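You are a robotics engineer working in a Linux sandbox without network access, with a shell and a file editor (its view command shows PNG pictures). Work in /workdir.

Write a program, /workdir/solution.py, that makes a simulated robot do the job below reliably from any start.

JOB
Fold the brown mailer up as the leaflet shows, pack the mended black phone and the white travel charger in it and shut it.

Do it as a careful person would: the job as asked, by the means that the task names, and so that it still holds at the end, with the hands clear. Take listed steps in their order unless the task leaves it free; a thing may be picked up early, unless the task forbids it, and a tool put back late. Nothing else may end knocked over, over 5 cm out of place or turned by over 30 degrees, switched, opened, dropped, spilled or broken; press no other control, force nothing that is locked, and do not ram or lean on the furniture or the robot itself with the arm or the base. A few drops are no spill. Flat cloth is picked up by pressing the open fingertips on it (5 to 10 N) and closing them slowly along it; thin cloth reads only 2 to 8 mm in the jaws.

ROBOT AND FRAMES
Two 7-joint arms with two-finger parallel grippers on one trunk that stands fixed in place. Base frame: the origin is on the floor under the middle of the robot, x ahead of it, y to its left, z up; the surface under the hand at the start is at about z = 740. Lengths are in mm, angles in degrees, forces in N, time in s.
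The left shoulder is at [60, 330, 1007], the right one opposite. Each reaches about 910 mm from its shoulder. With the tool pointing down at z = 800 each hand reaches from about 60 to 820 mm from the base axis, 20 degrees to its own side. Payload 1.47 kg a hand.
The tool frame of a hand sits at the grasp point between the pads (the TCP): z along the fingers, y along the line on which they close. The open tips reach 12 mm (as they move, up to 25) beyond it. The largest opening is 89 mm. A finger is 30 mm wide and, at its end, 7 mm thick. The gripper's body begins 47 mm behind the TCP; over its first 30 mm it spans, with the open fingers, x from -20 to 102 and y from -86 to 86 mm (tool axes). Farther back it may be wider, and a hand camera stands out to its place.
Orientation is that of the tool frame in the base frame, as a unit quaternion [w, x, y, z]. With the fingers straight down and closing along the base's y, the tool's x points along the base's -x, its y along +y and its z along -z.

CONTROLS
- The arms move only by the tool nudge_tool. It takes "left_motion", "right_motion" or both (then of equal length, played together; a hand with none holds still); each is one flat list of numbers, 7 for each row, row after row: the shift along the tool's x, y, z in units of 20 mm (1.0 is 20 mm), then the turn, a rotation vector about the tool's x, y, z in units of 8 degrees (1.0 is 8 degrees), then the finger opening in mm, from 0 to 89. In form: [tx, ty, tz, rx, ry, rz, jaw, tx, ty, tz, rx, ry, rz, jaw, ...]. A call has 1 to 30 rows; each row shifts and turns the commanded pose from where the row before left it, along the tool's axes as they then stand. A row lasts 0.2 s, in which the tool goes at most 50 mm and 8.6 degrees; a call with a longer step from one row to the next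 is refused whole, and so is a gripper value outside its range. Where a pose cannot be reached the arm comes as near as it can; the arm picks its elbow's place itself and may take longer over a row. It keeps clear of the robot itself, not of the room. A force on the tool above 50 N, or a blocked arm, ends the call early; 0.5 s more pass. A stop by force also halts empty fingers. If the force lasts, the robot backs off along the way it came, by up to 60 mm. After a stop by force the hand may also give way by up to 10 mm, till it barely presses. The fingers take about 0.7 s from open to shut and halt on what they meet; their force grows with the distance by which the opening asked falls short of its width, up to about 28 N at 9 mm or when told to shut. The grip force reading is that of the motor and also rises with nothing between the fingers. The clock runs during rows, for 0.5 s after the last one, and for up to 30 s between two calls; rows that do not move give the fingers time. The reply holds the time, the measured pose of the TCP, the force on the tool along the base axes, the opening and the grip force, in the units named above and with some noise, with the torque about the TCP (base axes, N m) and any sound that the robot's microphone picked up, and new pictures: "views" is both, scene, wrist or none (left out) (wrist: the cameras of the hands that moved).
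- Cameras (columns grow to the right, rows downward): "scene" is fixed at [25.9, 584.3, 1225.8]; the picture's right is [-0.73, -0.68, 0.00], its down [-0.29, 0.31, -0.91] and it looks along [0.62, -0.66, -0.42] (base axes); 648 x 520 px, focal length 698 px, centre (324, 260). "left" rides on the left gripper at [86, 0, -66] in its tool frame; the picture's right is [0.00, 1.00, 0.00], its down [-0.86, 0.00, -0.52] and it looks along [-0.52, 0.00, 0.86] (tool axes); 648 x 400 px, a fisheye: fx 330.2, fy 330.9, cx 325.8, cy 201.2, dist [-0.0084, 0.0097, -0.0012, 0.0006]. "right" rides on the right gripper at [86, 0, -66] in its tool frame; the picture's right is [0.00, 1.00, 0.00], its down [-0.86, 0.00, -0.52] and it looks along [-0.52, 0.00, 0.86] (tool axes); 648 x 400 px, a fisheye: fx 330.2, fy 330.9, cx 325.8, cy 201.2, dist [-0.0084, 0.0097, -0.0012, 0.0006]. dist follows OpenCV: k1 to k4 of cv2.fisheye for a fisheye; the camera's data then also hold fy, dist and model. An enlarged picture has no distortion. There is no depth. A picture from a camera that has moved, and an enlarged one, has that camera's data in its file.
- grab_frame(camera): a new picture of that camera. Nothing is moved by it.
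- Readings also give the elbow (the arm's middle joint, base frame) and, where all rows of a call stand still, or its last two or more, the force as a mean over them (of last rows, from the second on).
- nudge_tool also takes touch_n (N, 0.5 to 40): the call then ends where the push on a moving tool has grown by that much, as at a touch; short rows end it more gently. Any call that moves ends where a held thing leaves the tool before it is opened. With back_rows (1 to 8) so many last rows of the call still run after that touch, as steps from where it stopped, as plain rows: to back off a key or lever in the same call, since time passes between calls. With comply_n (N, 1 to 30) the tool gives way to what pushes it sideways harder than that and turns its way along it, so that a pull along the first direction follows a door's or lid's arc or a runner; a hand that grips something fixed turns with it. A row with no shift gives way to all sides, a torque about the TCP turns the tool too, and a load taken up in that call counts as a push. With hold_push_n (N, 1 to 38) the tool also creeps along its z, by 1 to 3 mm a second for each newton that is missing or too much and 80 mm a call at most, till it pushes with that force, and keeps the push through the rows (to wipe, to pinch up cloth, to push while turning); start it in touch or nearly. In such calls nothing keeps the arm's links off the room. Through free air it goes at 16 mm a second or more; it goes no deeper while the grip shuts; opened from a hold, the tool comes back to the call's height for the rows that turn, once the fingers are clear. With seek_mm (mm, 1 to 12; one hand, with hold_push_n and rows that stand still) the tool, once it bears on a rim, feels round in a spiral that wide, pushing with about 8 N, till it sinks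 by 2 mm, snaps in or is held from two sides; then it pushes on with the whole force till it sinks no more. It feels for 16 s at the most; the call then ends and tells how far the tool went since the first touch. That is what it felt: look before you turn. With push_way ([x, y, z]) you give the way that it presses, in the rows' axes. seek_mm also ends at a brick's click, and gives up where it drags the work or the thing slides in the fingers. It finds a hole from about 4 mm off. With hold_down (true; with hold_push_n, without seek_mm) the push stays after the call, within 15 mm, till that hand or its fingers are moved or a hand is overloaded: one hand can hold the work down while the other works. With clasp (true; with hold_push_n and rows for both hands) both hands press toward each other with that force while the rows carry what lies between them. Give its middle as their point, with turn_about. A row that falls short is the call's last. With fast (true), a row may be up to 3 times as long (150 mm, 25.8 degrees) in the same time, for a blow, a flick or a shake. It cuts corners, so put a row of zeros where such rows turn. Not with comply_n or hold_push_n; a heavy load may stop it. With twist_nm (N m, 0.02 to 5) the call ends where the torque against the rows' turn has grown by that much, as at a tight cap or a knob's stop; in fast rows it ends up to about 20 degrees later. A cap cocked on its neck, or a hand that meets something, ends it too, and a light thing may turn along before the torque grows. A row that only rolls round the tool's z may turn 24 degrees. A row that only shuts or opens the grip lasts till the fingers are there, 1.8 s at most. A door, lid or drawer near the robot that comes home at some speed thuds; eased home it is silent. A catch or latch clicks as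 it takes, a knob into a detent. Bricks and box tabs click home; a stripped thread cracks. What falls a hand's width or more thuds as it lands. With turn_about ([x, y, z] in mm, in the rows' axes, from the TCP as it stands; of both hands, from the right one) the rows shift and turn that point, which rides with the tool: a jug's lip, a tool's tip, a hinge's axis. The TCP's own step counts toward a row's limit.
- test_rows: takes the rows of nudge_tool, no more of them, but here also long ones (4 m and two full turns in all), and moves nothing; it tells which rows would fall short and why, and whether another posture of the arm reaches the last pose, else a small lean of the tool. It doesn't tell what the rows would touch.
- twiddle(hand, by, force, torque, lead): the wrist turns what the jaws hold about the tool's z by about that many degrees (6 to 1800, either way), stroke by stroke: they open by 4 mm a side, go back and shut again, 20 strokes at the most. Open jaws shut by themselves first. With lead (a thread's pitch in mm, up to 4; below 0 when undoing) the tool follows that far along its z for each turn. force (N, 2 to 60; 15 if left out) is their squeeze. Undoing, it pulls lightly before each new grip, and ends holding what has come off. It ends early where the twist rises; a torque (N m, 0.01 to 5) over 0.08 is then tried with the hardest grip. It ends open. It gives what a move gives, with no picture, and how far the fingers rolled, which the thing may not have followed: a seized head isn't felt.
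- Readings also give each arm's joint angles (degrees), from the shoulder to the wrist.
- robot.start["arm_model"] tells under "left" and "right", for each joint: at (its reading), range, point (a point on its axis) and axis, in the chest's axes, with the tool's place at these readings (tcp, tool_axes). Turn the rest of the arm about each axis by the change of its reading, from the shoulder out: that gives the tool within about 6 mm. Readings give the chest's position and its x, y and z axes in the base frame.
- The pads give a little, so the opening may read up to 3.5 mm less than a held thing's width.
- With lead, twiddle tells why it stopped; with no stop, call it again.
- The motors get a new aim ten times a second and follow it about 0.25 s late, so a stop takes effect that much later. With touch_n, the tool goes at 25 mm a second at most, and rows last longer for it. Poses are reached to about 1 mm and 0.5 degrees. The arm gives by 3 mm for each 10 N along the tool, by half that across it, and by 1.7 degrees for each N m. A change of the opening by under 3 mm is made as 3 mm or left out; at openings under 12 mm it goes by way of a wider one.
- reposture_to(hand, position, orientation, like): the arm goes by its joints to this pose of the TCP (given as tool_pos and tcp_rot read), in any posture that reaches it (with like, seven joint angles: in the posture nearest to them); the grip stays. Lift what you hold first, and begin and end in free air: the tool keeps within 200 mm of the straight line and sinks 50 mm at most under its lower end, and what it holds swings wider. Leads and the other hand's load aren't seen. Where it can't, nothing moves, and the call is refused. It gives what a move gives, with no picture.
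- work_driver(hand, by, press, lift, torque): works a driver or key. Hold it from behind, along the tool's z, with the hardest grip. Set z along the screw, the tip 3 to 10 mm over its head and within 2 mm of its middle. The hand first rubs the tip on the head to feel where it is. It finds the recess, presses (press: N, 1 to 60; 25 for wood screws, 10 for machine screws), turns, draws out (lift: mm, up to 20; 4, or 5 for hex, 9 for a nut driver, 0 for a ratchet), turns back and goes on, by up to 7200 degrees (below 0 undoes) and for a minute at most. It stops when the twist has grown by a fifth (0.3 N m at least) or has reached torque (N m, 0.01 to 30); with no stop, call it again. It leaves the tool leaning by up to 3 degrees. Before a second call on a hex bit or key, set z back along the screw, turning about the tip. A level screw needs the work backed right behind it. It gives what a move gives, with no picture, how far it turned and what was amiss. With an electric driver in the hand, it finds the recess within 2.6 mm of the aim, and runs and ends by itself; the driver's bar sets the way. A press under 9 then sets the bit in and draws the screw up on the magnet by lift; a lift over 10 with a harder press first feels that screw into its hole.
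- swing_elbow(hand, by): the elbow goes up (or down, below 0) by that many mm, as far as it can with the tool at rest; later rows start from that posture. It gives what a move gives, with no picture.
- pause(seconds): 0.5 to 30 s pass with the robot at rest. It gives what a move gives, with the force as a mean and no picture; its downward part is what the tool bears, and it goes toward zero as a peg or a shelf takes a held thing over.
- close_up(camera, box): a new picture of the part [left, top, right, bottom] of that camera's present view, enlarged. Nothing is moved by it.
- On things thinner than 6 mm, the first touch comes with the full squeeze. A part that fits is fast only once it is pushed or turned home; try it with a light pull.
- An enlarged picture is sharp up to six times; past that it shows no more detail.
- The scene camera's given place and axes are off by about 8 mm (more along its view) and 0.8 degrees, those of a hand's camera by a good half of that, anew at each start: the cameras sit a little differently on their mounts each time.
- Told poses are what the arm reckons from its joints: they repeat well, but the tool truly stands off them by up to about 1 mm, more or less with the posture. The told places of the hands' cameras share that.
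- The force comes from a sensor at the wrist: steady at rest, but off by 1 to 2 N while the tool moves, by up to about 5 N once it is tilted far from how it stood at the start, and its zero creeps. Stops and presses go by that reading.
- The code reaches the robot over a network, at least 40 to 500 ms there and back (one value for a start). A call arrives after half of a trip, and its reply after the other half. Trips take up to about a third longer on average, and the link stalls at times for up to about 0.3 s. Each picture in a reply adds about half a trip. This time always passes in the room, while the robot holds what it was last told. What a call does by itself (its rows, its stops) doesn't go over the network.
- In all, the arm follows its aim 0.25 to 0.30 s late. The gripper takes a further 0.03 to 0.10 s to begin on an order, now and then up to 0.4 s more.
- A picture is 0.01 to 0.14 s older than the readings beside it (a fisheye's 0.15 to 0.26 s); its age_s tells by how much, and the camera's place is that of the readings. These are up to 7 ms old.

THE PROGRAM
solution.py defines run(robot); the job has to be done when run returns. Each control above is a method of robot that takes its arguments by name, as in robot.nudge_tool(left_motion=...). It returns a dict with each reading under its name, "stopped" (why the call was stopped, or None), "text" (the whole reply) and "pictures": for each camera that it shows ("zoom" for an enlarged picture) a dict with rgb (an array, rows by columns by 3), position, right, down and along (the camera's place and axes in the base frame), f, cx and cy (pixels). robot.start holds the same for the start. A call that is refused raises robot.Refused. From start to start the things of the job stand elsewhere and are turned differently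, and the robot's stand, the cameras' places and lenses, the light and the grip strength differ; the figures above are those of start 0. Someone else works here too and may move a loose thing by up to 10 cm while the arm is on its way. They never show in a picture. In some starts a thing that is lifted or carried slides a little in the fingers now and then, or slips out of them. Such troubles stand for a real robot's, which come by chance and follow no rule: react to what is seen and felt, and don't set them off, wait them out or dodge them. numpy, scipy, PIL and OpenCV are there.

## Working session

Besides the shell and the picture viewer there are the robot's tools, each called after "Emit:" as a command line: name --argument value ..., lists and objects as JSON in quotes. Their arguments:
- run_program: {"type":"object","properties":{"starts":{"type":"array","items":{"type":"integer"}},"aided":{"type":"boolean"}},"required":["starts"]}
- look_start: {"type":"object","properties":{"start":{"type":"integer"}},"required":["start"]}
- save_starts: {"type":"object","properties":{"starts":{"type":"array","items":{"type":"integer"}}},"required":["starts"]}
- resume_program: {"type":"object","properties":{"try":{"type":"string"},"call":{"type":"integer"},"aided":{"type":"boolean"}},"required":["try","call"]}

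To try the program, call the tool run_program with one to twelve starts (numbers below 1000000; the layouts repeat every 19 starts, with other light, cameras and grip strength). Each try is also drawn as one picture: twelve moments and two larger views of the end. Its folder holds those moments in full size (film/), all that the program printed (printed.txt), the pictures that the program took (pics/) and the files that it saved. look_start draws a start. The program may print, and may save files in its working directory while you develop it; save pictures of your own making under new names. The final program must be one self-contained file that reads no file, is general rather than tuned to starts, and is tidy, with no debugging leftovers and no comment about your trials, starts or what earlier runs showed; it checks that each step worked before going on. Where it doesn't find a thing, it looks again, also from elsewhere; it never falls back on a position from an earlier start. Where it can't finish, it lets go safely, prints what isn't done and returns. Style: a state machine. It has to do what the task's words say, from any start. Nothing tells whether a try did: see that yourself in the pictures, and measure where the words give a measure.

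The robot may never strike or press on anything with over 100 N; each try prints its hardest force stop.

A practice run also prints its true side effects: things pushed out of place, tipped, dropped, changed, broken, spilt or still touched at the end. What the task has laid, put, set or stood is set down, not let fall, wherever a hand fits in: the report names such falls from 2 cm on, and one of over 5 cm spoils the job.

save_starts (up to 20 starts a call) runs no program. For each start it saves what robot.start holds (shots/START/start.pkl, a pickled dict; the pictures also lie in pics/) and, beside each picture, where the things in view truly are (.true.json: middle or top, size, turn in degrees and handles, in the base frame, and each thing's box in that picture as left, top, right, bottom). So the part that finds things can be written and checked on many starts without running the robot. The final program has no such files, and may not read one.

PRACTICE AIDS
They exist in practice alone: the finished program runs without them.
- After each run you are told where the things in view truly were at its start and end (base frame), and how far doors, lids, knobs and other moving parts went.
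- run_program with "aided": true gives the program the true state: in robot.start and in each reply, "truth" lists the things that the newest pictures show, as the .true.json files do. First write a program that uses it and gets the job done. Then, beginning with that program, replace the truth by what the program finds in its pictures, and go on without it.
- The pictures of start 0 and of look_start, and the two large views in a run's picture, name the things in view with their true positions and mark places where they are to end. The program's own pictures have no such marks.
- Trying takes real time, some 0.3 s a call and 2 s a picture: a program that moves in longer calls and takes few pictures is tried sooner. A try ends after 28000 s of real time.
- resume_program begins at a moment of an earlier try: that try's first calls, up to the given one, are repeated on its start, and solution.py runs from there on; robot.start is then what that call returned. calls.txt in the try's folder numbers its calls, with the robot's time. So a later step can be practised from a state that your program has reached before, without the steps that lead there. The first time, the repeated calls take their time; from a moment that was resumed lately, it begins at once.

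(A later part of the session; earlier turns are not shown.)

```bash
cd /workdir/dev; ls -la; wc -l *.py; cat mk.sh; cat core.py
```

```text
total 124
drwxr-xr-x 2 agent agent  4096 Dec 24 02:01 .
drwxr-xr-x 9 agent agent  4096 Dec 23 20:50 ..
-rw-r--r-- 1 agent agent  2236 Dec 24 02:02 aid.py
-rw-r--r-- 1 agent agent  3795 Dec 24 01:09 clr.py
-rw-r--r-- 1 agent agent 11802 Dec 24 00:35 core.py
-rw-r--r-- 1 agent agent  2236 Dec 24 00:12 dbg.py
-rw-r--r-- 1 agent agent  1213 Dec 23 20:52 e1.py
-rw-r--r-- 1 agent agent  1589 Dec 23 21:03 e2.py
-rw-r--r-- 1 agent agent  1552 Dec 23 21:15 e3.py
-rw-r--r-- 1 agent agent  1292 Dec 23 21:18 e4.py
-rw-r--r-- 1 agent agent  1033 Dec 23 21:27 e5.py
-rw-r--r-- 1 agent agent  1403 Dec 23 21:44 e6.py
-rw-r--r-- 1 agent agent  1055 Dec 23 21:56 e7.py
-rw-r--r-- 1 agent agent  1390 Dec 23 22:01 e8.py
-rw-r--r-- 1 agent agent  2409 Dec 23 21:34 geo.py
-rw-r--r-- 1 agent agent  1679 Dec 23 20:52 kin.py
-rwxr-xr-x 1 agent agent   172 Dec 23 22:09 mk.sh
-rw-r--r-- 1 agent agent 15408 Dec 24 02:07 steps.py
-rw-r--r-- 1 agent agent   395 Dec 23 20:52 t1.py
-rw-r--r-- 1 agent agent   557 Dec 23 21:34 t2.py
-rw-r--r-- 1 agent agent  1240 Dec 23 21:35 t3.py
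-rw-r--r-- 1 agent agent   408 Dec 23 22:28 t4.py
-rw-r--r-- 1 agent agent   879 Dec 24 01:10 t5.py
-rw-r--r-- 1 agent agent  1030 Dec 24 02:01 t6.py
-rw-r--r-- 1 agent agent  5985 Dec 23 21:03 xlib.py
   23 aid.py
   55 clr.py
  310 core.py
   36 dbg.py
   26 e1.py
   29 e2.py
   28 e3.py
   21 e4.py
   17 e5.py
   21 e6.py
   16 e7.py
   21 e8.py
   32 geo.py
   30 kin.py
  300 steps.py
    8 t1.py
    9 t2.py
   17 t3.py
    6 t4.py
   22 t5.py
   23 t6.py
  106 xlib.py
 1156 total
#!/bin/bash
cd /workdir/dev; (cat core.py steps.py dbg.py aid.py; echo "def run(robot):"; echo "    $1") > /workdir/solution.py; python3 -m py_compile /workdir/solution.py
import re

import numpy as np
from scipy.spatial.transform import Rotation

X, Y, Z = np.eye(3)
HANDS = ("left", "right")
SIGN = {"left": 1, "right": -1}
HAND = {1: "left", -1: "right"}


class Trouble(Exception):
    """A step did not work."""


class Dropped(Trouble):
    """A thing has left the fingers."""


def vec(*a):
    return np.array(a, float)


def unit(v):
    v = np.asarray(v, float)
    return v / np.linalg.norm(v)


def sind(a):
    return np.sin(np.radians(a))


def cosd(a):
    return np.cos(np.radians(a))


def wrap(a):
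    return (a + 180.0) % 360.0 - 180.0


def rot(axis, deg):
    return Rotation.from_rotvec(unit(axis) * np.radians(deg)).as_matrix()


def rotvec(R):
    return Rotation.from_matrix(R).as_rotvec()


def turn(v):
    return Rotation.from_rotvec(v).as_matrix()


def tool_axes(along, cam):
    """Tool orientation with the fingers along `along` and the camera towards `cam`."""
    z = unit(along)
    x = unit(cam - z * (cam @ z))
    return np.column_stack([x, np.cross(z, x), z])


def lean(deg, toward):
    """Direction of the fingers of a downward hand whose wrist leans towards `toward`."""
    return -(sind(deg) * unit(toward) + cosd(deg) * Z)


def tip_reach(jaw):
    """How far the fingertips stand beyond the TCP at this opening."""
    return np.sqrt(55.0 ** 2 - (jaw / 2 - 9.0) ** 2) - 29.9


class Pose:
    """A hand's TCP, orientation and opening."""

    def __init__(self, p, R, jaw):
        self.p, self.R, self.jaw = np.array(p, float), R, float(jaw)

    @property
    def tip(self):
        return self.p + self.R[:, 2] * tip_reach(self.jaw)

    def shifted(self, d):
        return Pose(self.p + d, self.R, self.jaw)

    def opened(self, jaw):
        return Pose(self.p, self.R, jaw)


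class Frame:
    """The mailer's floor: u across, v from the front wall to the lid, z up from the table."""

    def __init__(self, o, yaw, mirror=1):
        self.o, self.yaw, self.mirror = np.array(o, float), yaw, mirror
        self.M = rot(Z, yaw) @ np.diag([mirror, 1.0, 1.0])

    def mirrored(self, mirror):
        return Frame(self.o, self.yaw, mirror)

    def flap(self, hinge, outward):
        """Frame of a flap: the origin on its hinge, v the way it lies when flat, u away from the robot or lid."""
        v = self.way((*outward, 0))
        return Frame(self.world((*hinge, 0)), np.degrees(np.arctan2(-v[0], v[1])))

    def world(self, p):
        return self.o + np.asarray(p, float) @ self.M.T

    def local(self, p):
        return (np.asarray(p, float) - self.o) @ self.M

    def way(self, d):
        return self.M @ np.asarray(d, float)

    def pose(self, at, along, cam, jaw=0, side=None, by=0.0):
        """Pose with the fingertips' middle at `at`, or the point `by` mm towards `side` of it."""
        R = tool_axes(self.way(along), self.way(cam))
        p = self.world(at) - R[:, 2] * tip_reach(jaw)
        if side is not None:
            s = self.way(side)
            p = p - by * unit(s - R[:, 2] * (s @ R[:, 2]))
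        return Pose(p, R, jaw)


class Arm:
    """An arm's kinematics, used to find the posture with the elbow on top, clear of walls."""

    def __init__(self, start, h):
        model, chest = start["arm_model"][h], np.array(start["chest position"])
        self.at, self.axis = np.array(model["at"]), [unit(a) for a in model["axis"]]
        self.point, self.tcp = np.array(model["point"]) + chest, np.array(model["tcp"]) + chest
        self.R = Rotation.from_matrix(np.array(model["tool_axes"]).T).as_matrix()

    def forward(self, q):
        R, t, points, axes = np.eye(3), np.zeros(3), [], []
        for angle, point, axis in zip(q - self.at, self.point, self.axis):
            points.append(R @ point + t)
            axes.append(R @ axis)
            R = R @ rot(axis, angle)
            t = points[-1] - R @ point
        return R @ self.tcp + t, R @ self.R, np.array(points), np.array(axes)

    def posture(self, pose):
        reach = pose.p - 250 * pose.R[:, 2] - self.point[0]
        q = vec(self.axis[0][2] * np.degrees(np.arctan2(reach[1], reach[0])), 20, 0, 110, 0, 50, 0)
        free = [0, 1, 3, 4, 5, 6]
        for i in range(60):
            p, R, points, axes = self.forward(q)
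            if i == 0:
                q[6] = np.degrees(np.arctan2(pose.R[:, 0] @ np.cross(axes[6], R[:, 0]), pose.R[:, 0] @ R[:, 0]))
                continue
            error = np.r_[(pose.p - p) / 300, rotvec(pose.R @ R.T)]
            J = np.vstack([np.cross(axes, p - points).T / 300, axes.T])[:, free]
            dq = J.T @ np.linalg.solve(J @ J.T + 1e-3 * np.eye(6), error)
            q[free] += np.degrees(dq) * min(1, 0.3 / max(np.abs(dq).max(), 1e-9))
        return np.clip(wrap(q), -174, 174)


class Hands:
    """Turns paths of poses into rows and keeps track of both hands."""

    def __init__(self, robot):
        self.robot = robot
        self.reply = robot.start
        self.laden = False
        self.arms = {h: Arm(robot.start, h) for h in HANDS}
        self.aim = {h: self.read(h) for h in HANDS}
        for a in self.aim.values():
            a.jaw = min(89.0, round(a.jaw))

    def read(self, h):
        w, x, y, z = self.reply[h + "_tcp_rot"]
        return Pose(self.reply[h + "_tool_pos"], Rotation.from_quat([x, y, z, w]).as_matrix(),
                    self.reply[h + "_width"])

    def force(self, h):
        return np.array(self.reply.get(h + "_mean force") or self.reply[h + "_force"], float)

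    def width(self, h):
        return self.reply[h + "_width"]

    def sync(self, h):
        self.aim[h] = self.read(h).opened(self.aim[h].jaw)

    def rows(self, h, path):
        at, out = self.aim[h], []
        for to in path:
            out += [*(at.R.T @ (to.p - at.p) / 20), *(np.degrees(rotvec(at.R.T @ to.R)) / 8), to.jaw]
            at = to
        return [round(float(v), 5) for v in out]

    def play(self, paths, **options):
        """Runs the paths, one pose a row; returns True if a touch ended them."""
        n = max(len(p) for p in paths.values())
        paths = {h: list(p) + [p[-1]] * (n - len(p)) for h, p in paths.items()}
        for i in range(0, n, 30):
            part = {h: p[i:i + 30] for h, p in paths.items()}
            extra = {k: v for k, v in options.items() if k != "views" or i + 30 >= n}
            self.reply = self.robot.nudge_tool(**{h + "_motion": self.rows(h, p) for h, p in part.items()}, **extra)
            stopped, text = self.reply["stopped"], self.reply["text"]
            short = "out of reach" in text
            self.note(self.reply)
            for h, p in part.items():
                self.aim[h] = p[-1]
                if stopped or short or "hold_push_n" in options:
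                    self.sync(h)
            if stopped and "left the tool" in stopped:
                if self.laden:
                    raise Dropped(stopped)
                done = i + int(re.search(r"row (\d+)", text).group(1)) - 1
                return self.go_both({h: p[min(done, n - 1):] for h, p in paths.items()}, **options)
            if short or (stopped and "as much as was asked" not in stopped):
                raise Trouble(stopped or "a pose is out of reach")
            if stopped:
                return True
        return False

    def note(self, reply):
        pass

    def path(self, h, goals, step=40.0, spin=8.0, start=None):
        """Rows through the goals: the fingertips go straight, and the wrist turns the way its joint allows."""
        at, out = start or self.aim[h], []
        for to in goals:
            (t0, a0), (t1, a1) = self.split(h, at.R), self.split(h, to.R)
            if np.linalg.norm(rotvec(at.R.T @ to.R)) < 0.6:
                a1 = a0 + wrap(a1 - a0)
            angle = np.hypot(np.degrees(np.linalg.norm(t1 - t0)), a1 - a0)
            n = int(max(1, np.ceil(np.linalg.norm(to.p - at.p) / step), np.ceil(1.1 * angle / spin)))
            p0, p1 = at.p + at.R[:, 2] * 20, to.p + to.R[:, 2] * 20
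            for k in np.arange(1, n + 1) / n:
                R = turn(t0 + (t1 - t0) * k) @ rot(Z, a0 + (a1 - a0) * k) @ np.diag([1.0, -1.0, -1.0])
                out.append(Pose(p0 + (p1 - p0) * k - R[:, 2] * 20, R, to.jaw))
            at = to
        return out

    @staticmethod
    def split(h, R):
        """An orientation as a lean and a heading of the camera; the heading never passes the own shoulder."""
        axis = np.cross(-Z, R[:, 2])
        size = np.linalg.norm(axis)
        tilt = axis / max(size, 1e-9) * np.arctan2(size, -R[2, 2])
        x = turn(-tilt) @ R[:, 0]
        return tilt, wrap(np.degrees(np.arctan2(x[1], x[0])) + 40 * SIGN[h]) - 40 * SIGN[h]

    def go(self, h, *goals, step=40.0, spin=8.0, **options):
        return self.play({h: self.path(h, goals, step, spin)}, **options)

    def go_both(self, goals, step=40.0, spin=8.0, **options):
        """Both hands go through their goals, leg by leg in step."""
        paths = {h: [] for h in goals}
        for leg in zip(*goals.values()):
            parts = {h: self.path(h, [to], step, spin, paths[h][-1] if paths[h] else None) for h, to in zip(goals, leg)}
            n = max(len(p) for p in parts.values())
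            for h, p in parts.items():
                paths[h] += p + [p[-1]] * (n - len(p))
        return self.play(paths, **options)

    def reposture(self, h, to):
        """Goes by the joints to a pose in free air, and ends with the elbow on top."""
        x, y, z, w = Rotation.from_matrix(to.R).as_quat()
        self.reply = self.robot.reposture_to(hand=h, position=to.p.round(2).tolist(), orientation=[w, x, y, z],
                                             like=self.arms[h].posture(to).round(1).tolist())
        self.note(self.reply)
        self.sync(h)
        if self.reply["stopped"]:
            raise Trouble(self.reply["stopped"])

    def travel(self, goals, height, middle):
        """Takes hands over `height` to their goals; each turns its wrist on its own side of y = middle."""
        def raised(pose):
            return pose.shifted(Z * max(0, height - pose.tip[2]))

        def aside(h, pose):
            return pose.shifted(Y * SIGN[h] * max(0, 150 - SIGN[h] * (pose.p[1] - middle)))

        turning = [h for h, to in goals.items() if np.linalg.norm(rotvec(self.aim[h].R.T @ to.R)) > 0.4]
        if turning:
            self.go_both({h: [raised(self.aim[h]), aside(h, raised(self.aim[h]))] for h in goals}, step=46)
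            for h in turning:
                self.reposture(h, aside(h, raised(goals[h])))
        self.go_both({h: [raised(self.aim[h]), raised(to), to] for h, to in goals.items()}, step=46)

    def shift(self, h, d, **options):
        return self.go(h, self.aim[h].shifted(np.asarray(d, float)), **options)

    def grip(self, h, jaw):
        self.play({h: [self.aim[h].opened(jaw)]})
        return self.width(h)

    def settle(self, h):
        """Takes out what is left between the aim and the pose of a hand in free air."""
        goal = self.aim[h]
        self.sync(h)
        if np.linalg.norm(goal.p - self.aim[h].p) > 0.4:
            self.go(h, goal)

    def touch(self, h, d, step=2.0, newtons=3.0):
        """Moves by d at most; True if the hand met something on the way."""
        return self.shift(h, d, step=step, touch_n=newtons)

    def push(self, h, way, newtons, path, **options):
        way = [round(float(c), 4) for c in self.aim[h].R.T @ unit(way)]
        self.play({h: path}, hold_push_n=newtons, push_way=way, **options)

    def lift(self, ways):
        """Takes hands straight off what they touch."""
        self.go_both({h: [self.aim[h].shifted(d)] for h, d in ways.items()})
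        for h in ways:
            self.sync(h)

    def wait(self, seconds):
        self.reply = self.robot.pause(seconds=seconds)
        self.note(self.reply)
```

```bash
cd /workdir/dev; cat steps.py
```

```text
def on_arc(angle, r, off=0.0, u=0.0):
    """The point r from a flap's hinge with the flap at this angle, `off` beneath its middle plane."""
    return vec(u, r * cosd(angle) + off * sind(angle), 1.5 + r * sind(angle) - off * cosd(angle))


def pad(F, at, tilt, cam, jaw=40):
    """An open hand outside a flap, leaning outwards, with the edge of its outer pad at `at`."""
    return F.pose(at, lean(tilt, Y), cam, jaw, side=Y, by=jaw / 2)


class Job:
    def __init__(self, robot):
        self.H = Hands(robot)
        self.table = 740.0

    def land(self, h, pose, newtons, **options):
        """Sets the fingertips down at the pose and presses."""
        H = self.H
        if np.linalg.norm(H.aim[h].p - pose.p - 7 * Z) > 0.1:
            H.go(h, pose.shifted(7 * Z))
        if not H.touch(h, -16 * Z, step=2.5):
            raise Trouble("the fingers met nothing")
        H.push(h, -Z, newtons, [H.aim[h]] * (3 if newtons < 8 else 6), **options)

    def hold(self, h, pose, newtons=18):
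        self.land(h, pose, newtons, hold_down=True)

    def prise(self, h, F, length, u, cam, newtons=9, angle=48):
        """Pushes on the edge of a flat flap and takes it up by friction, so that it stays a little raised."""
        H = self.H
        for _ in range(3):
            H.go(h, pad(F, (u, length + 7, 7), 9, cam))
            free = H.force(h)
            self.land(h, pad(F, (u, length + 7, 0), 9, cam), 3)
            ahead = 7.0
            for _ in range(10):
                H.shift(h, F.way(-ahead * Y), step=2)
                _, back, up = (H.force(h) - free) @ F.M
                missing = newtons - back + 0.3 * max(up, 0)
                if missing < 1.5:
                    break
                ahead = min(3.0, missing / 2)
            rep(H, F, 'seek', [h])
            origin = H.aim[h].shifted(-F.way(on_arc(0, length)))
            arc = [origin.shifted(F.way(on_arc(a, length - a / 30))) for a in np.arange(3, angle + 3, 3)]
            H.play({h: arc[:8]})
            rep(H, F, 'leg', [h])
            held = (H.force(h) - free) @ F.way(unit(on_arc(22, 1e3))) > 0.35 * newtons
            if held:
                H.play({h: arc[8:]})
            H.lift({h: F.way((0, 40, 8))})
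            if held:
                return
        raise Trouble("the flap's edge slips off the finger")

    def turn_blank(self):
        H, B = self.H, self.locate()
        goal = Frame((np.clip(480, self.edge + 112, self.edge + 175), -55, self.table), 0)
        swing = wrap(goal.yaw - B.yaw - 90) + 90

        def fork(F, h, u, z):
            return F.pose((-SIGN[h] * (u + 15), 162.3, z), -Z, SIGN[h] * X, 72)

        H.travel({h: fork(B, h, 120, 9) for h in HANDS}, self.table + 120, B.world((0, 160, 0))[1])
        z = {}
        for h in HANDS:
            H.touch(h, -16 * Z)
            z[h] = min(0, B.local(H.aim[h].tip)[2]) - 1.2
        rep(H, B, 'table')
        H.go_both({h: [fork(B, h, 120, z[h]), fork(B, h, 103, z[h])] for h in HANDS}, step=8)
        n = int(max(abs(swing) / 3, np.linalg.norm(goal.o - B.o) / 10)) + 2
        c0, c1 = B.world((0, 42, 0)), goal.world((0, 42, 0))
        frames = [Frame(c0 + (c1 - c0) * k - rot(Z, B.yaw + swing * k) @ (42 * Y), B.yaw + swing * k) for k in np.arange(1, n + 1) / n]
        H.play({h: [fork(F, h, 103, z[h]) for F in frames] for h in HANDS})
        rep(H, goal, 'turned')
        for h in HANDS: joints(H, h)
        H.go_both({h: [fork(goal, h, 108, 10), fork(goal, h, 108, 100)] for h in HANDS})
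        B = self.locate(); angles(f'want {goal.o} {goal.yaw}')
        if abs(wrap(B.yaw - goal.yaw)) > 10: raise Trouble('not turned')

    def back_wall(self):
        H, B = self.H, self.locate()
        tuck = Frame(B.world((0, 212, 0)), B.yaw)
        H.travel({"left": pad(tuck, (0, 64, 40), 9, X), "right": B.pose((0, 150, 40), lean(35, -Y), X)}, self.table + 100, B.world((0, 120, 0))[1])
        self.hold("right", B.pose((0, 150, 5), lean(35, -Y), X))
        self.prise("left", tuck, 56, 0, X, 8, angle=60)
        H.lift({"right": 30 * Z}); peek(H, 'left')
        if 'tuck flap' in FRESH and TRUE['tuck flap']['now'] < 8: raise Trouble('flat')
        H.go_both({"left": [B.pose((0, 290, 30), lean(38, Y), X)], "right": [B.pose((0, -28, 40), lean(55, -Y), X)]})
        self.hold("right", B.pose((0, -28, 9), lean(55, -Y), X), 20)
        rep(H, B, 'held'); joints(H, 'right')
        F = Frame(B.world((0, 51.5, 0)), B.yaw)
        at = lambda a, r, tilt, off=5: F.pose(on_arc(a, r, off), lean(tilt, Y), X)
        H.go("left", at(2, 235, 38, 2), at(2, 207, 38, 2), step=12)
        H.go("left", *[at(a, np.interp(a, (0, 50), (207, 190)), 38) for a in range(8, 105, 8)], step=25, views='wrist'); angles('up'); rep(H, B)
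        H.go("left", at(100, 48, 35), step=20)
        arc = [at(a, 48, np.interp(a, (100, 140), (35, 15)), 3) for a in range(85, 166, 10)]
        H.go("left", *arc[2:], step=10, views='wrist'); angles('folded'); rep(H, B)
        H.wait(20); peek(H, 'right'); rep(H, B)
        H.go("left", *arc[::-1], F.pose((0, 80, 70), lean(35, Y), X), step=15)
        H.lift({"right": 40 * Z}); peek(H, 'right')

    def front_wall(self):
        H, B = self.H, self.locate()
        F = Frame(B.world((0, -51.5, 0)), B.yaw + 180, -1)
        H.travel({"right": pad(F, (-25, 69, 60), 9, X), "left": B.pose((-30, 10, 250), lean(28, -X), -X)}, self.table + 250, B.o[1])
        self.hold("left", B.pose((-20, 19, 10), lean(28, -X), -X), 22)
        self.prise("right", F, 61, -26, X); peek(H, 'right')
        at = lambda a, r, tilt, off=1.5: pad(F, on_arc(a, r, off, 35), tilt, X)
        H.go("right", at(6, 75, 30), at(6, 55, 30), step=12)
        arc = [at(a, np.interp(a, (6, 70), (55, 48)), np.interp(a, (80, 140), (30, 20))) for a in range(12, 163, 10)]
        H.go("right", *arc, step=10, views='wrist'); angles('folded'); rep(H, B)
        H.wait(20); peek(H, 'right'); rep(H, B)
        H.go("right", *arc[::-1][:9], arc[6].shifted(60 * Z), step=15)
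        H.lift({"left": 240 * Z}); peek(H, 'right')

    def pinch_pose(self, B, h, z, jaw):
        return B.mirrored(SIGN[h]).pose((0, -51.5, z), lean(12, X), X).opened(jaw)

    def pinch(self, B, h, other):
        """One hand takes the front wall and holds the mailer down; the other goes to `other`."""
        H = self.H
        H.travel({h: self.pinch_pose(B, h, 90, 60), HAND[-SIGN[h]]: other}, self.table + (245 if abs(B.yaw) < 45 else 130), B.o[1])
        H.go(h, self.pinch_pose(B, h, 28, 60))
        w = H.grip(h, 0); print('pinch', w); rep(H, B)
        if not 0.8 < w < 6:
            raise Trouble("the fingers missed the front wall")

    def press(self, h):
        self.H.touch(h, -6 * Z, step=1, newtons=4)

    def unpinch(self, h):
        self.H.grip(h, 45)
        self.H.lift({h: 100 * Z})

    def turn_box(self):
        H, B = self.H, self.locate()
        goal = Frame((max(self.edge + 90, 450), 0, self.table), 90)
        swing = wrap(goal.yaw - B.yaw)
        self.pinch(B, "left", Pose((B.o[0], -330, self.table + 150), tool_axes(-Z, X), 0))
        n = int(abs(swing) / 5) + 2
        H.play({"left": [self.pinch_pose(Frame(B.o + (goal.o - B.o) * k, B.yaw + swing * k), "left", 28, 0) for k in np.arange(1, n + 1) / n]})
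        self.press("left")
        B = self.locate(); angles(f'want {goal.o} {goal.yaw}'); rep(H, B); joints(H, 'left')

    def ears(self, h):
        H, B = self.H, self.locate()
        S = B.mirrored(SIGN[h])
        at = lambda u, v, z=17: S.pose((u, v, z), lean(55, X), -Y)
        if h == 'left':
            self.pinch(B, 'right', at(180, -100, 80)); self.press('right'); B = self.locate(); S = B.mirrored(SIGN[h])
        else:
            H.travel({h: at(180, -100, 80)}, self.table + 130, B.o[1])
        for w, far in ((-1, 94), (1, 108)):
            sweep = [at(*p) for p in ((118, far * w), (122, 55 * w), (113, 32 * w), (98, 15 * w), (80, 12 * w), (57, 20 * w))]
            H.go(h, at(175, far * w, 40), sweep[0], step=30)
            H.go(h, *sweep[1:], step=10, views='wrist'); angles('poked'); rep(H, S)
            H.wait(3)
            H.go(h, sweep[4], at(100, 30 * w), at(175, 30 * w, 40), step=14, views='wrist'); angles('rest')
        behind = lambda u, v: S.pose((u, v, 42), lean(60, (1, 0.3, 0)), -Y)
        H.go(h, behind(175, 95), behind(70, 95), step=30)
        H.go(h, behind(70, 66), step=8, views='wrist'); angles('nudged'); rep(H, S)
        H.wait(3)
        H.go(h, behind(70, 90), behind(175, 95), step=30, views='wrist'); angles('rest'); joints(H, h)

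    def right_ears(self):
        self.ears("right")
        self.unpinch("left")

    def left_ears(self):
        self.ears("left")

    def side_wall(self, h):
        H, B = self.H, self.locate()
        S = B.mirrored(SIGN[h])
        top = Frame(S.world((153, 0, 0)), B.yaw - 90 * SIGN[h], SIGN[h])
        holder = HAND[-SIGN[h]]
        if h == 'right':
            self.pinch(B, holder, pad(top, (25, 70, 40), 9, X)); self.press(holder); B = self.locate(); S = B.mirrored(SIGN[h])
        else:
            H.travel({h: pad(top, (25, 70, 40), 9, X)}, self.table + 130, B.o[1])
        top = Frame(S.world((153, 0, 0)), B.yaw - 90 * SIGN[h], SIGN[h])
        F = Frame(S.world((88.3, 0, 0)), top.yaw, SIGN[h])
        self.prise(h, top, 62, 25, X, newtons=7, angle=50); peek(H, h)
        at = lambda v, z, tilt, jaw=40: pad(F, (0, v, z), tilt, X, jaw)
        H.go(h, at(150, 6, 30), at(120, 6, 30), step=12)
        H.go(h, *[at(*on_arc(a, np.interp(a, (5, 60), (120, 108)), 1.5)[1:], 30) for a in range(10, 111, 10)], step=20)
        H.go(h, at(0, 110, 30), at(60, 125, 30), at(110, 125, 25), step=20)
        self.roll(h, S)
        self.unpinch(holder)

    def roll(self, h, S):
        H = self.H
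        inner = lambda u, z, tilt, jaw: S.pose((u, 0, z), lean(tilt, X), -Y, jaw, side=-X, by=jaw / 2)
        H.go(h, inner(185, 110, 25, 50), inner(180, 72, 25, 50), step=20)
        H.go(h, *[inner(*p) for p in ((140, 85, 25, 50), (95, 100, 25, 50), (65, 92, 25, 50), (48, 68, 25, 48), (48, 46, 12, 43), (58, 28, 0, 33), (60, 12, 0, 31))], step=10)
        H.go(h, *[inner(u, 11, 0, 88 - u) for u in (64, 68, 72, 76, 80, 84, 84, 84)], views='wrist'); angles('squeezed'); rep(H, S)
        H.grip(h, 24)
        H.lift({h: 66 * Z})
        H.go(h, S.pose((84, 0, 75), -Z, -Y, 0), S.pose((84, 0, 70), -Z, -Y, 0))
        H.touch(h, -16 * Z, step=2, newtons=12); rep(H, S)
        H.lift({h: 40 * Z}); peek(H, h)

    def right_wall(self):
        self.side_wall("right")

    def left_wall(self):
        self.side_wall("left")

    def rest(self, h):
        return Pose((430, SIGN[h] * 300, self.table + 250), tool_axes(-Z, X), 60)

    def pack(self, h, name, width, floor):
        H, B, T = self.H, self.locate(), self.thing(name)
        cam = X if T.way(X)[0] > 0 else -X
        grasp = lambda z, jaw: T.pose((0, 0, z), -Z, cam, width).opened(jaw)
        H.travel({h: grasp(60, 85), HAND[-SIGN[h]]: self.rest(HAND[-SIGN[h]])}, self.table + 130, B.o[1])
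        H.go(h, grasp(5, 85), step=20)
        print('grip', H.grip(h, 0))
        H.laden = True
        cam = X if T.way(cam) @ B.way(X) > 0 else -X
        over = lambda v, z, tilt: B.pose((0, v, z), lean(tilt, -Y), cam, width).opened(0)
        H.go(h, H.aim[h].shifted(85 * Z), over(-12, 90, 4), over(0, 75, 4), over(0, floor + 35, 4), step=20, views='wrist'); angles('over'); rep(H, B, '', [h])
        print(H.touch(h, -34 * Z, newtons=3)); rep(H, B, 'down', [h]); peek(H, h)
        H.laden = False
        H.grip(h, H.width(h) + 7); rep(H, B, 'open', [h])
        jaw = H.aim[h].jaw
        H.go(h, over(0, 75, 4).opened(jaw), over(-25, 110, 0).opened(jaw), step=15, views='wrist'); angles('left')
        t = [v for k, v in TRUE.items() if name in k][0]
        print(true_frame().local(t['centre']), t['yaw'], t['tilt'])

    def phone(self):
        self.pack("right", "phone", 48, 3)

    def charger(self):
        self.pack("left", "charger", 38, 19)

    def lid_point(self, angle, u, s, d):
        """The point s along the lid and d under it, with the lid this far shut."""
        return vec(u, 51.5, 62.5) + rot(X, angle) @ vec(0, -d, s)

    def crease_poses(self, S, hinge, outward, along, cam):
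        inward = rot(X, self.lid) @ -Y
        return [S.pose(hinge + outward * h + inward * (d - jaw / 2), along, cam, jaw) for d, h, jaw in
                ((-22, 66, 46), (-22, 42, 46), (20, 36, 48), (34, 18, 52), (38, -4, 52), (35, -18, 42), (26, -29, 30), (15, -34, 18), (38, 10, 52), (38, 70, 52))]

    def wing_poses(self, B, h):
        L = rot(X, self.lid)
        return self.crease_poses(B.mirrored(SIGN[h]), self.lid_point(self.lid, 77, 46, 0), X, L @ lean(75, X), Z)

    def crease(self, h, poses):
        H = self.H
        for i, p in enumerate(poses[:8]):
            H.go(h, p, step=10, views='wrist' if i > 1 else 'none')
            if i > 1: angles(i); rep(H, true_frame())
        H.wait(3)
        H.go(h, poses[6], poses[5], *poses[8:], step=14, views='wrist'); angles('rest')

    def lid_flaps(self):
        H, B = self.H, self.locate()
        self.lid = -12
        L = rot(X, self.lid)
        along = L @ lean(75, X)
        clamp = lambda back, jaw: B.pose(self.lid_point(self.lid, 63, 58, 0) - along * back, along, Z).opened(jaw)
        wing = self.wing_poses(B, "right")
        H.travel({"left": clamp(90, 70), "right": wing[0]}, self.table + 245, B.o[1])
        H.go("left", clamp(0, 70), step=20)
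        print('clamp', H.grip("left", 0)); peek(H, 'left'); rep(H, B); joints(H, 'left'); joints(H, 'right')
        self.crease("right", wing)
        tuck = self.crease_poses(B, self.lid_point(self.lid, 10, 99.5, 0), L @ Z, L @ -Z, -X)
        H.travel({"right": tuck[0]}, self.table + 245, B.o[1]); joints(H, 'right')
        self.crease("right", tuck)
        H.grip("left", 46)
        H.go("left", clamp(90, 46))

    def last_wing(self):
        H, B = self.H, self.locate()
        wing = self.wing_poses(B, "left")
        H.go_both({"left": [wing[0]], "right": [self.pinch_pose(B, "right", 245, 60)]})
        H.go("right", self.pinch_pose(B, "right", 245, 40).shifted(B.way(-10 * Y)), self.pinch_pose(B, "right", 70, 40).shifted(B.way(-10 * Y)), self.pinch_pose(B, "right", 36, 40))
        print('pinch', H.grip("right", 0)); peek(H, 'right')
        self.crease("left", wing)
        H.grip("right", 30)
        H.lift({"right": 245 * Z + B.way(-20 * Y)})

    def shut(self):
        H, B = self.H, self.locate()
        def astride(angle, beta, r, jaw):
            tilt = angle - beta
            return B.pose(self.lid_point(angle, 0, 99.5 - r, -1.5), rot(X, tilt) @ -Z, -X, jaw, side=rot(X, tilt) @ Y, by=jaw / 2)
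        a = self.lid
        H.travel({"left": self.rest("left"), "right": astride(a, 0, -40, 50).shifted(B.way(12 * Y))}, self.table + 245, B.o[1])
        H.go("right", astride(a, 0, 6, 50).shifted(B.way(12 * Y)), step=12)
        for k in ((a, 0, 19, 37), (5, 0, 19, 36), (20, 0, 19, 36), (30, 8, 24, 37), (40, 15, 28, 37), (48, 20, 30, 37), (55, 25, 32, 37), (66, 30, 34, 37), (72, 45, 32, 50), (80, 65, 28, 55), (88, 83, 24, 55)):
            H.go("right", astride(*k), step=8, spin=5, views='wrist'); angles(k); rep(H, B, '', ['right'])
        H.touch("right", -12 * Z, newtons=10); peek(H, 'right'); rep(H, B, '', ['right'])
        H.lift({"right": 60 * Z}); peek(H, 'right')
        H.wait(5); peek(H)
```

```bash
cd /workdir/dev; cat dbg.py aid.py; tail -20 ../solution.py; ls ../runs
```

```text
np.set_printoptions(precision=1, suppress=True, linewidth=200)
TRUE = {}
FRESH = []
SHOWN = {}
def _note(self, r):
    if r.get('truth') is not None:
        FRESH[:] = [t['name'].replace('brown mailer ', '') for t in r['truth']]
        for t in r['truth']: TRUE[t['name'].replace('brown mailer ', '')] = t
    extra = [l for l in r['text'].split('\n') if l and l != 'taken' and not l.startswith(('left_', 'right_', 'chest', 'time_s', 'left joints allow', 'right joints allow')) and 'as much as was asked' not in l and 'f, cx and cy' not in l]
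    if r.get('right_elbow') and r['right_elbow'][1] < -400: extra.append(f'ELBOW {r["right_elbow"]}')
    if extra: print('   >>', ' | '.join(extra)[:300])
Hands.note = _note
def true_frame():
    m = TRUE['brown mailer']; yaw = m['yaw']
    a = np.array(m['centre'][:2]); R = rot(Z, yaw)[:2, :2]
    piv = {'back wall': (0, 51.5), 'front wall': (0, -51.5), 'left outer wall': (-88.3, 0), 'right outer wall': (88.3, 0)}
    P = [(np.zeros(2), a)] + [(np.array(v), np.array(TRUE[n]['pivot'][:2])) for n, v in piv.items() if n in FRESH]
    L = np.array([p[0] for p in P]); Wd = np.array([p[1] for p in P])
    if len(P) > 2:
        l, w = L - L.mean(0), Wd - Wd.mean(0)
        y2 = np.degrees(np.arctan2((l[:, 0] * w[:, 1] - l[:, 1] * w[:, 0]).sum(), (l * w).sum()))
        yaw += .5 * np.clip(wrap(y2 - yaw), -.9, .9)
    o = (Wd - L @ rot(Z, yaw)[:2, :2].T).mean(0)
    return Frame([*o, 740], yaw)
def angles(tag=''):
    m = TRUE['brown mailer']
    short = lambda n: ''.join(w[0] for w in n.split()) if n != 'lid' else n
    print('   ', tag, 'box', m['centre'], m['yaw'], m['tilt'], ' '.join(f"{short(n)}={TRUE[n]['now']:.0f}" for n in sorted(FRESH) if 'now' in TRUE[n] and abs(TRUE[n]['now'] - SHOWN.get(n, 0)) > 1.9))
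    for n in FRESH:
        if 'now' in TRUE[n] and abs(TRUE[n]['now'] - SHOWN.get(n, 0)) > 1.9: SHOWN[n] = TRUE[n]['now']
def peek(H, cam='scene', tag=''):
    H.note(H.robot.grab_frame(camera=cam)); angles(tag)
def rep(H, B, tag='', hands=HANDS):
    print(f"[{H.reply['time_s']:.0f}] {tag}", *[f"| {h[0]} tip{B.local(H.read(h).tip)} F{H.force(h) @ B.M} w{H.width(h)}" for h in hands])
def joints(H, h): print('   ', h, np.round(H.reply[h + '_joint angles']))
def _locate(self):
    self.H.note(self.H.robot.grab_frame(camera='scene'))
    return true_frame()
Job.locate = _locate
def begin(robot, edge=345):
    if 'arm_model' not in robot.start: robot.start['arm_model'] = MODEL
    J = Job(robot); J.H.note(robot.start); J.edge = edge
    return J
def attempt(J, *names):
    for n in names:
        print('==', n, 't=%.0f' % J.H.reply['time_s'])
        try:
            getattr(J, n)()
        except Trouble as e:
            print('TROUBLE', e); rep(J.H, true_frame()); peek(J.H)
            for h in HANDS: joints(J.H, h)
            return False
    return True
MODEL = {'left': {'at': [44.23, -18.02, -7.76, 118.25, -2.42, 79.71, -142.59], 'range': [[-175.0, 175.0], [-116.0, 118.0], [-175.0, 175.0], [-3.0, 181.0], [-175.0, 175.0], [-95.0, 178.0], [-175.0, 175.0]], 'point': [[60.0, 330.0, 0.0], [60.0, 330.0, 0.0], [-5.0, 393.2, 278.6], [35.4, 363.8, 294.7], [316.6, 153.9, 309.2], [316.6, 153.9, 309.2], [376.9, 107.9, 212.1]], 'axis': [[0.0, 0.0, -1.0], [0.6975, 0.7165, 0.0], [0.2217, -0.2158, -0.9509], [0.5992, 0.7995, -0.0418], [-0.7826, 0.5959, 0.1801], [0.6058, 0.7956, -0.0002], [0.0013, -0.0007, 1.0]], 'slides': [False, False, False, False, False, False, False], 'tcp': [376.7, 108.0, 62.3], 'tool_axes': [[-1.0, -0.0022, 0.0013], [-0.0022, 1.0, 0.0007], [-0.0013, 0.0007, -1.0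]]}, 'right': {'at': [-31.52, 24.92, 50.98, 89.62, -19.82, 74.98, -157.99], 'range': [[-175.0, 175.0], [-116.0, 118.0], [-175.0, 175.0], [-3.0, 181.0], [-175.0, 175.0], [-95.0, 178.0], [-175.0, 175.0]], 'point': [[60.0, -330.0, 0.0], [60.0, -330.0, 0.0], [165.2, -394.5, 265.7], [212.1, -375.4, 251.8], [546.1, -268.6, 233.5], [546.1, -268.6, 233.5], [616.6, -240.0, 136.5]], 'axis': [[0.0, 0.0, 1.0], [0.5228, 0.8525, 0.0], [0.3592, -0.2202, 0.9069], [-0.2716, 0.905, 0.3273], [0.8953, 0.3624, -0.2592], [-0.3752, 0.9269, -0.0001], [0.0001, -0.0001, -1.0]], 'slides': [False, False, False, False, False, False, False], 'tcp': [616.6, -240.1, -13.3], 'tool_axes': [[-1.0, -0.0005, -0.0001], [-0.0005, 1.0, -0.0001], [0.0001, -0.0001, -1.0]]}}
def _thing(self, name):
    t = [v for k, v in TRUE.items() if name in k][0]
    return Frame((*t['centre'][:2], 740), t['yaw'] + 90)
Job.thing = _thing
    if 'arm_model' not in robot.start: robot.start['arm_model'] = MODEL
    J = Job(robot); J.H.note(robot.start); J.edge = edge
    return J
def attempt(J, *names):
    for n in names:
        print('==', n, 't=%.0f' % J.H.reply['time_s'])
        try:
            getattr(J, n)()
        except Trouble as e:
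            print('TROUBLE', e); rep(J.H, true_frame()); peek(J.H)
            for h in HANDS: joints(J.H, h)
            return False
    return True
MODEL = {'left': {'at': [44.23, -18.02, -7.76, 118.25, -2.42, 79.71, -142.59], 'range': [[-175.0, 175.0], [-116.0, 118.0], [-175.0, 175.0], [-3.0, 181.0], [-175.0, 175.0], [-95.0, 178.0], [-175.0, 175.0]], 'point': [[60.0, 330.0, 0.0], [60.0, 330.0, 0.0], [-5.0, 393.2, 278.6], [35.4, 363.8, 294.7], [316.6, 153.9, 309.2], [316.6, 153.9, 309.2], [376.9, 107.9, 212.1]], 'axis': [[0.0, 0.0, -1.0], [0.6975, 0.7165, 0.0], [0.2217, -0.2158, -0.9509], [0.5992, 0.7995, -0.0418], [-0.7826, 0.5959, 0.1801], [0.6058, 0.7956, -0.0002], [0.0013, -0.0007, 1.0]], 'slides': [False, False, False, False, False, False, False], 'tcp': [376.7, 108.0, 62.3], 'tool_axes': [[-1.0, -0.0022, 0.0013], [-0.0022, 1.0, 0.0007], [-0.0013, 0.0007, -1.0]]}, 'right': {'at': [-31.52, 24.92, 50.98, 89.62, -19.82, 74.98, -157.99], 'range': [[-175.0, 175.0], [-116.0, 118.0], [-175.0, 175.0], [-3.0, 181.0], [-175.0, 175.0], [-95.0, 178.0], [-175.0, 175.0]], 'point': [[60.0, -330.0, 0.0], [60.0, -330.0, 0.0], [165.2, -394.5, 265.7], [212.1, -375.4, 251.8], [546.1, -268.6, 233.5], [546.1, -268.6, 233.5], [616.6, -240.0, 136.5]], 'axis': [[0.0, 0.0, 1.0], [0.5228, 0.8525, 0.0], [0.3592, -0.2202, 0.9069], [-0.2716, 0.905, 0.3273], [0.8953, 0.3624, -0.2592], [-0.3752, 0.9269, -0.0001], [0.0001, -0.0001, -1.0]], 'slides': [False, False, False, False, False, False, False], 'tcp': [616.6, -240.1, -13.3], 'tool_axes': [[-1.0, -0.0005, -0.0001], [-0.0005, 1.0, -0.0001], [0.0001, -0.0001, -1.0]]}}
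def _thing(self, name):
    t = [v for k, v in TRUE.items() if name in k][0]
    return Frame((*t['centre'][:2], 740), t['yaw'] + 90)
Job.thing = _thing
def run(robot):
    attempt(begin(robot), 'lid_flaps', 'last_wing', 'shut')
002_start0
003_start0
004_start0
005_start11
006_start11
007_start11
008_start11
009_start11
010_start0
011_start0
012_start0
013_start11
014_start11
015_start11
016_start11
017_start11
018_start11
019_start11
020_start11
021_start11
022_start11
023_start11
024_start11
025_start11
026_start11
027_start11
028_start11
029_start11
030_start11
031_start11
032_start11
033_start11
034_start11
```

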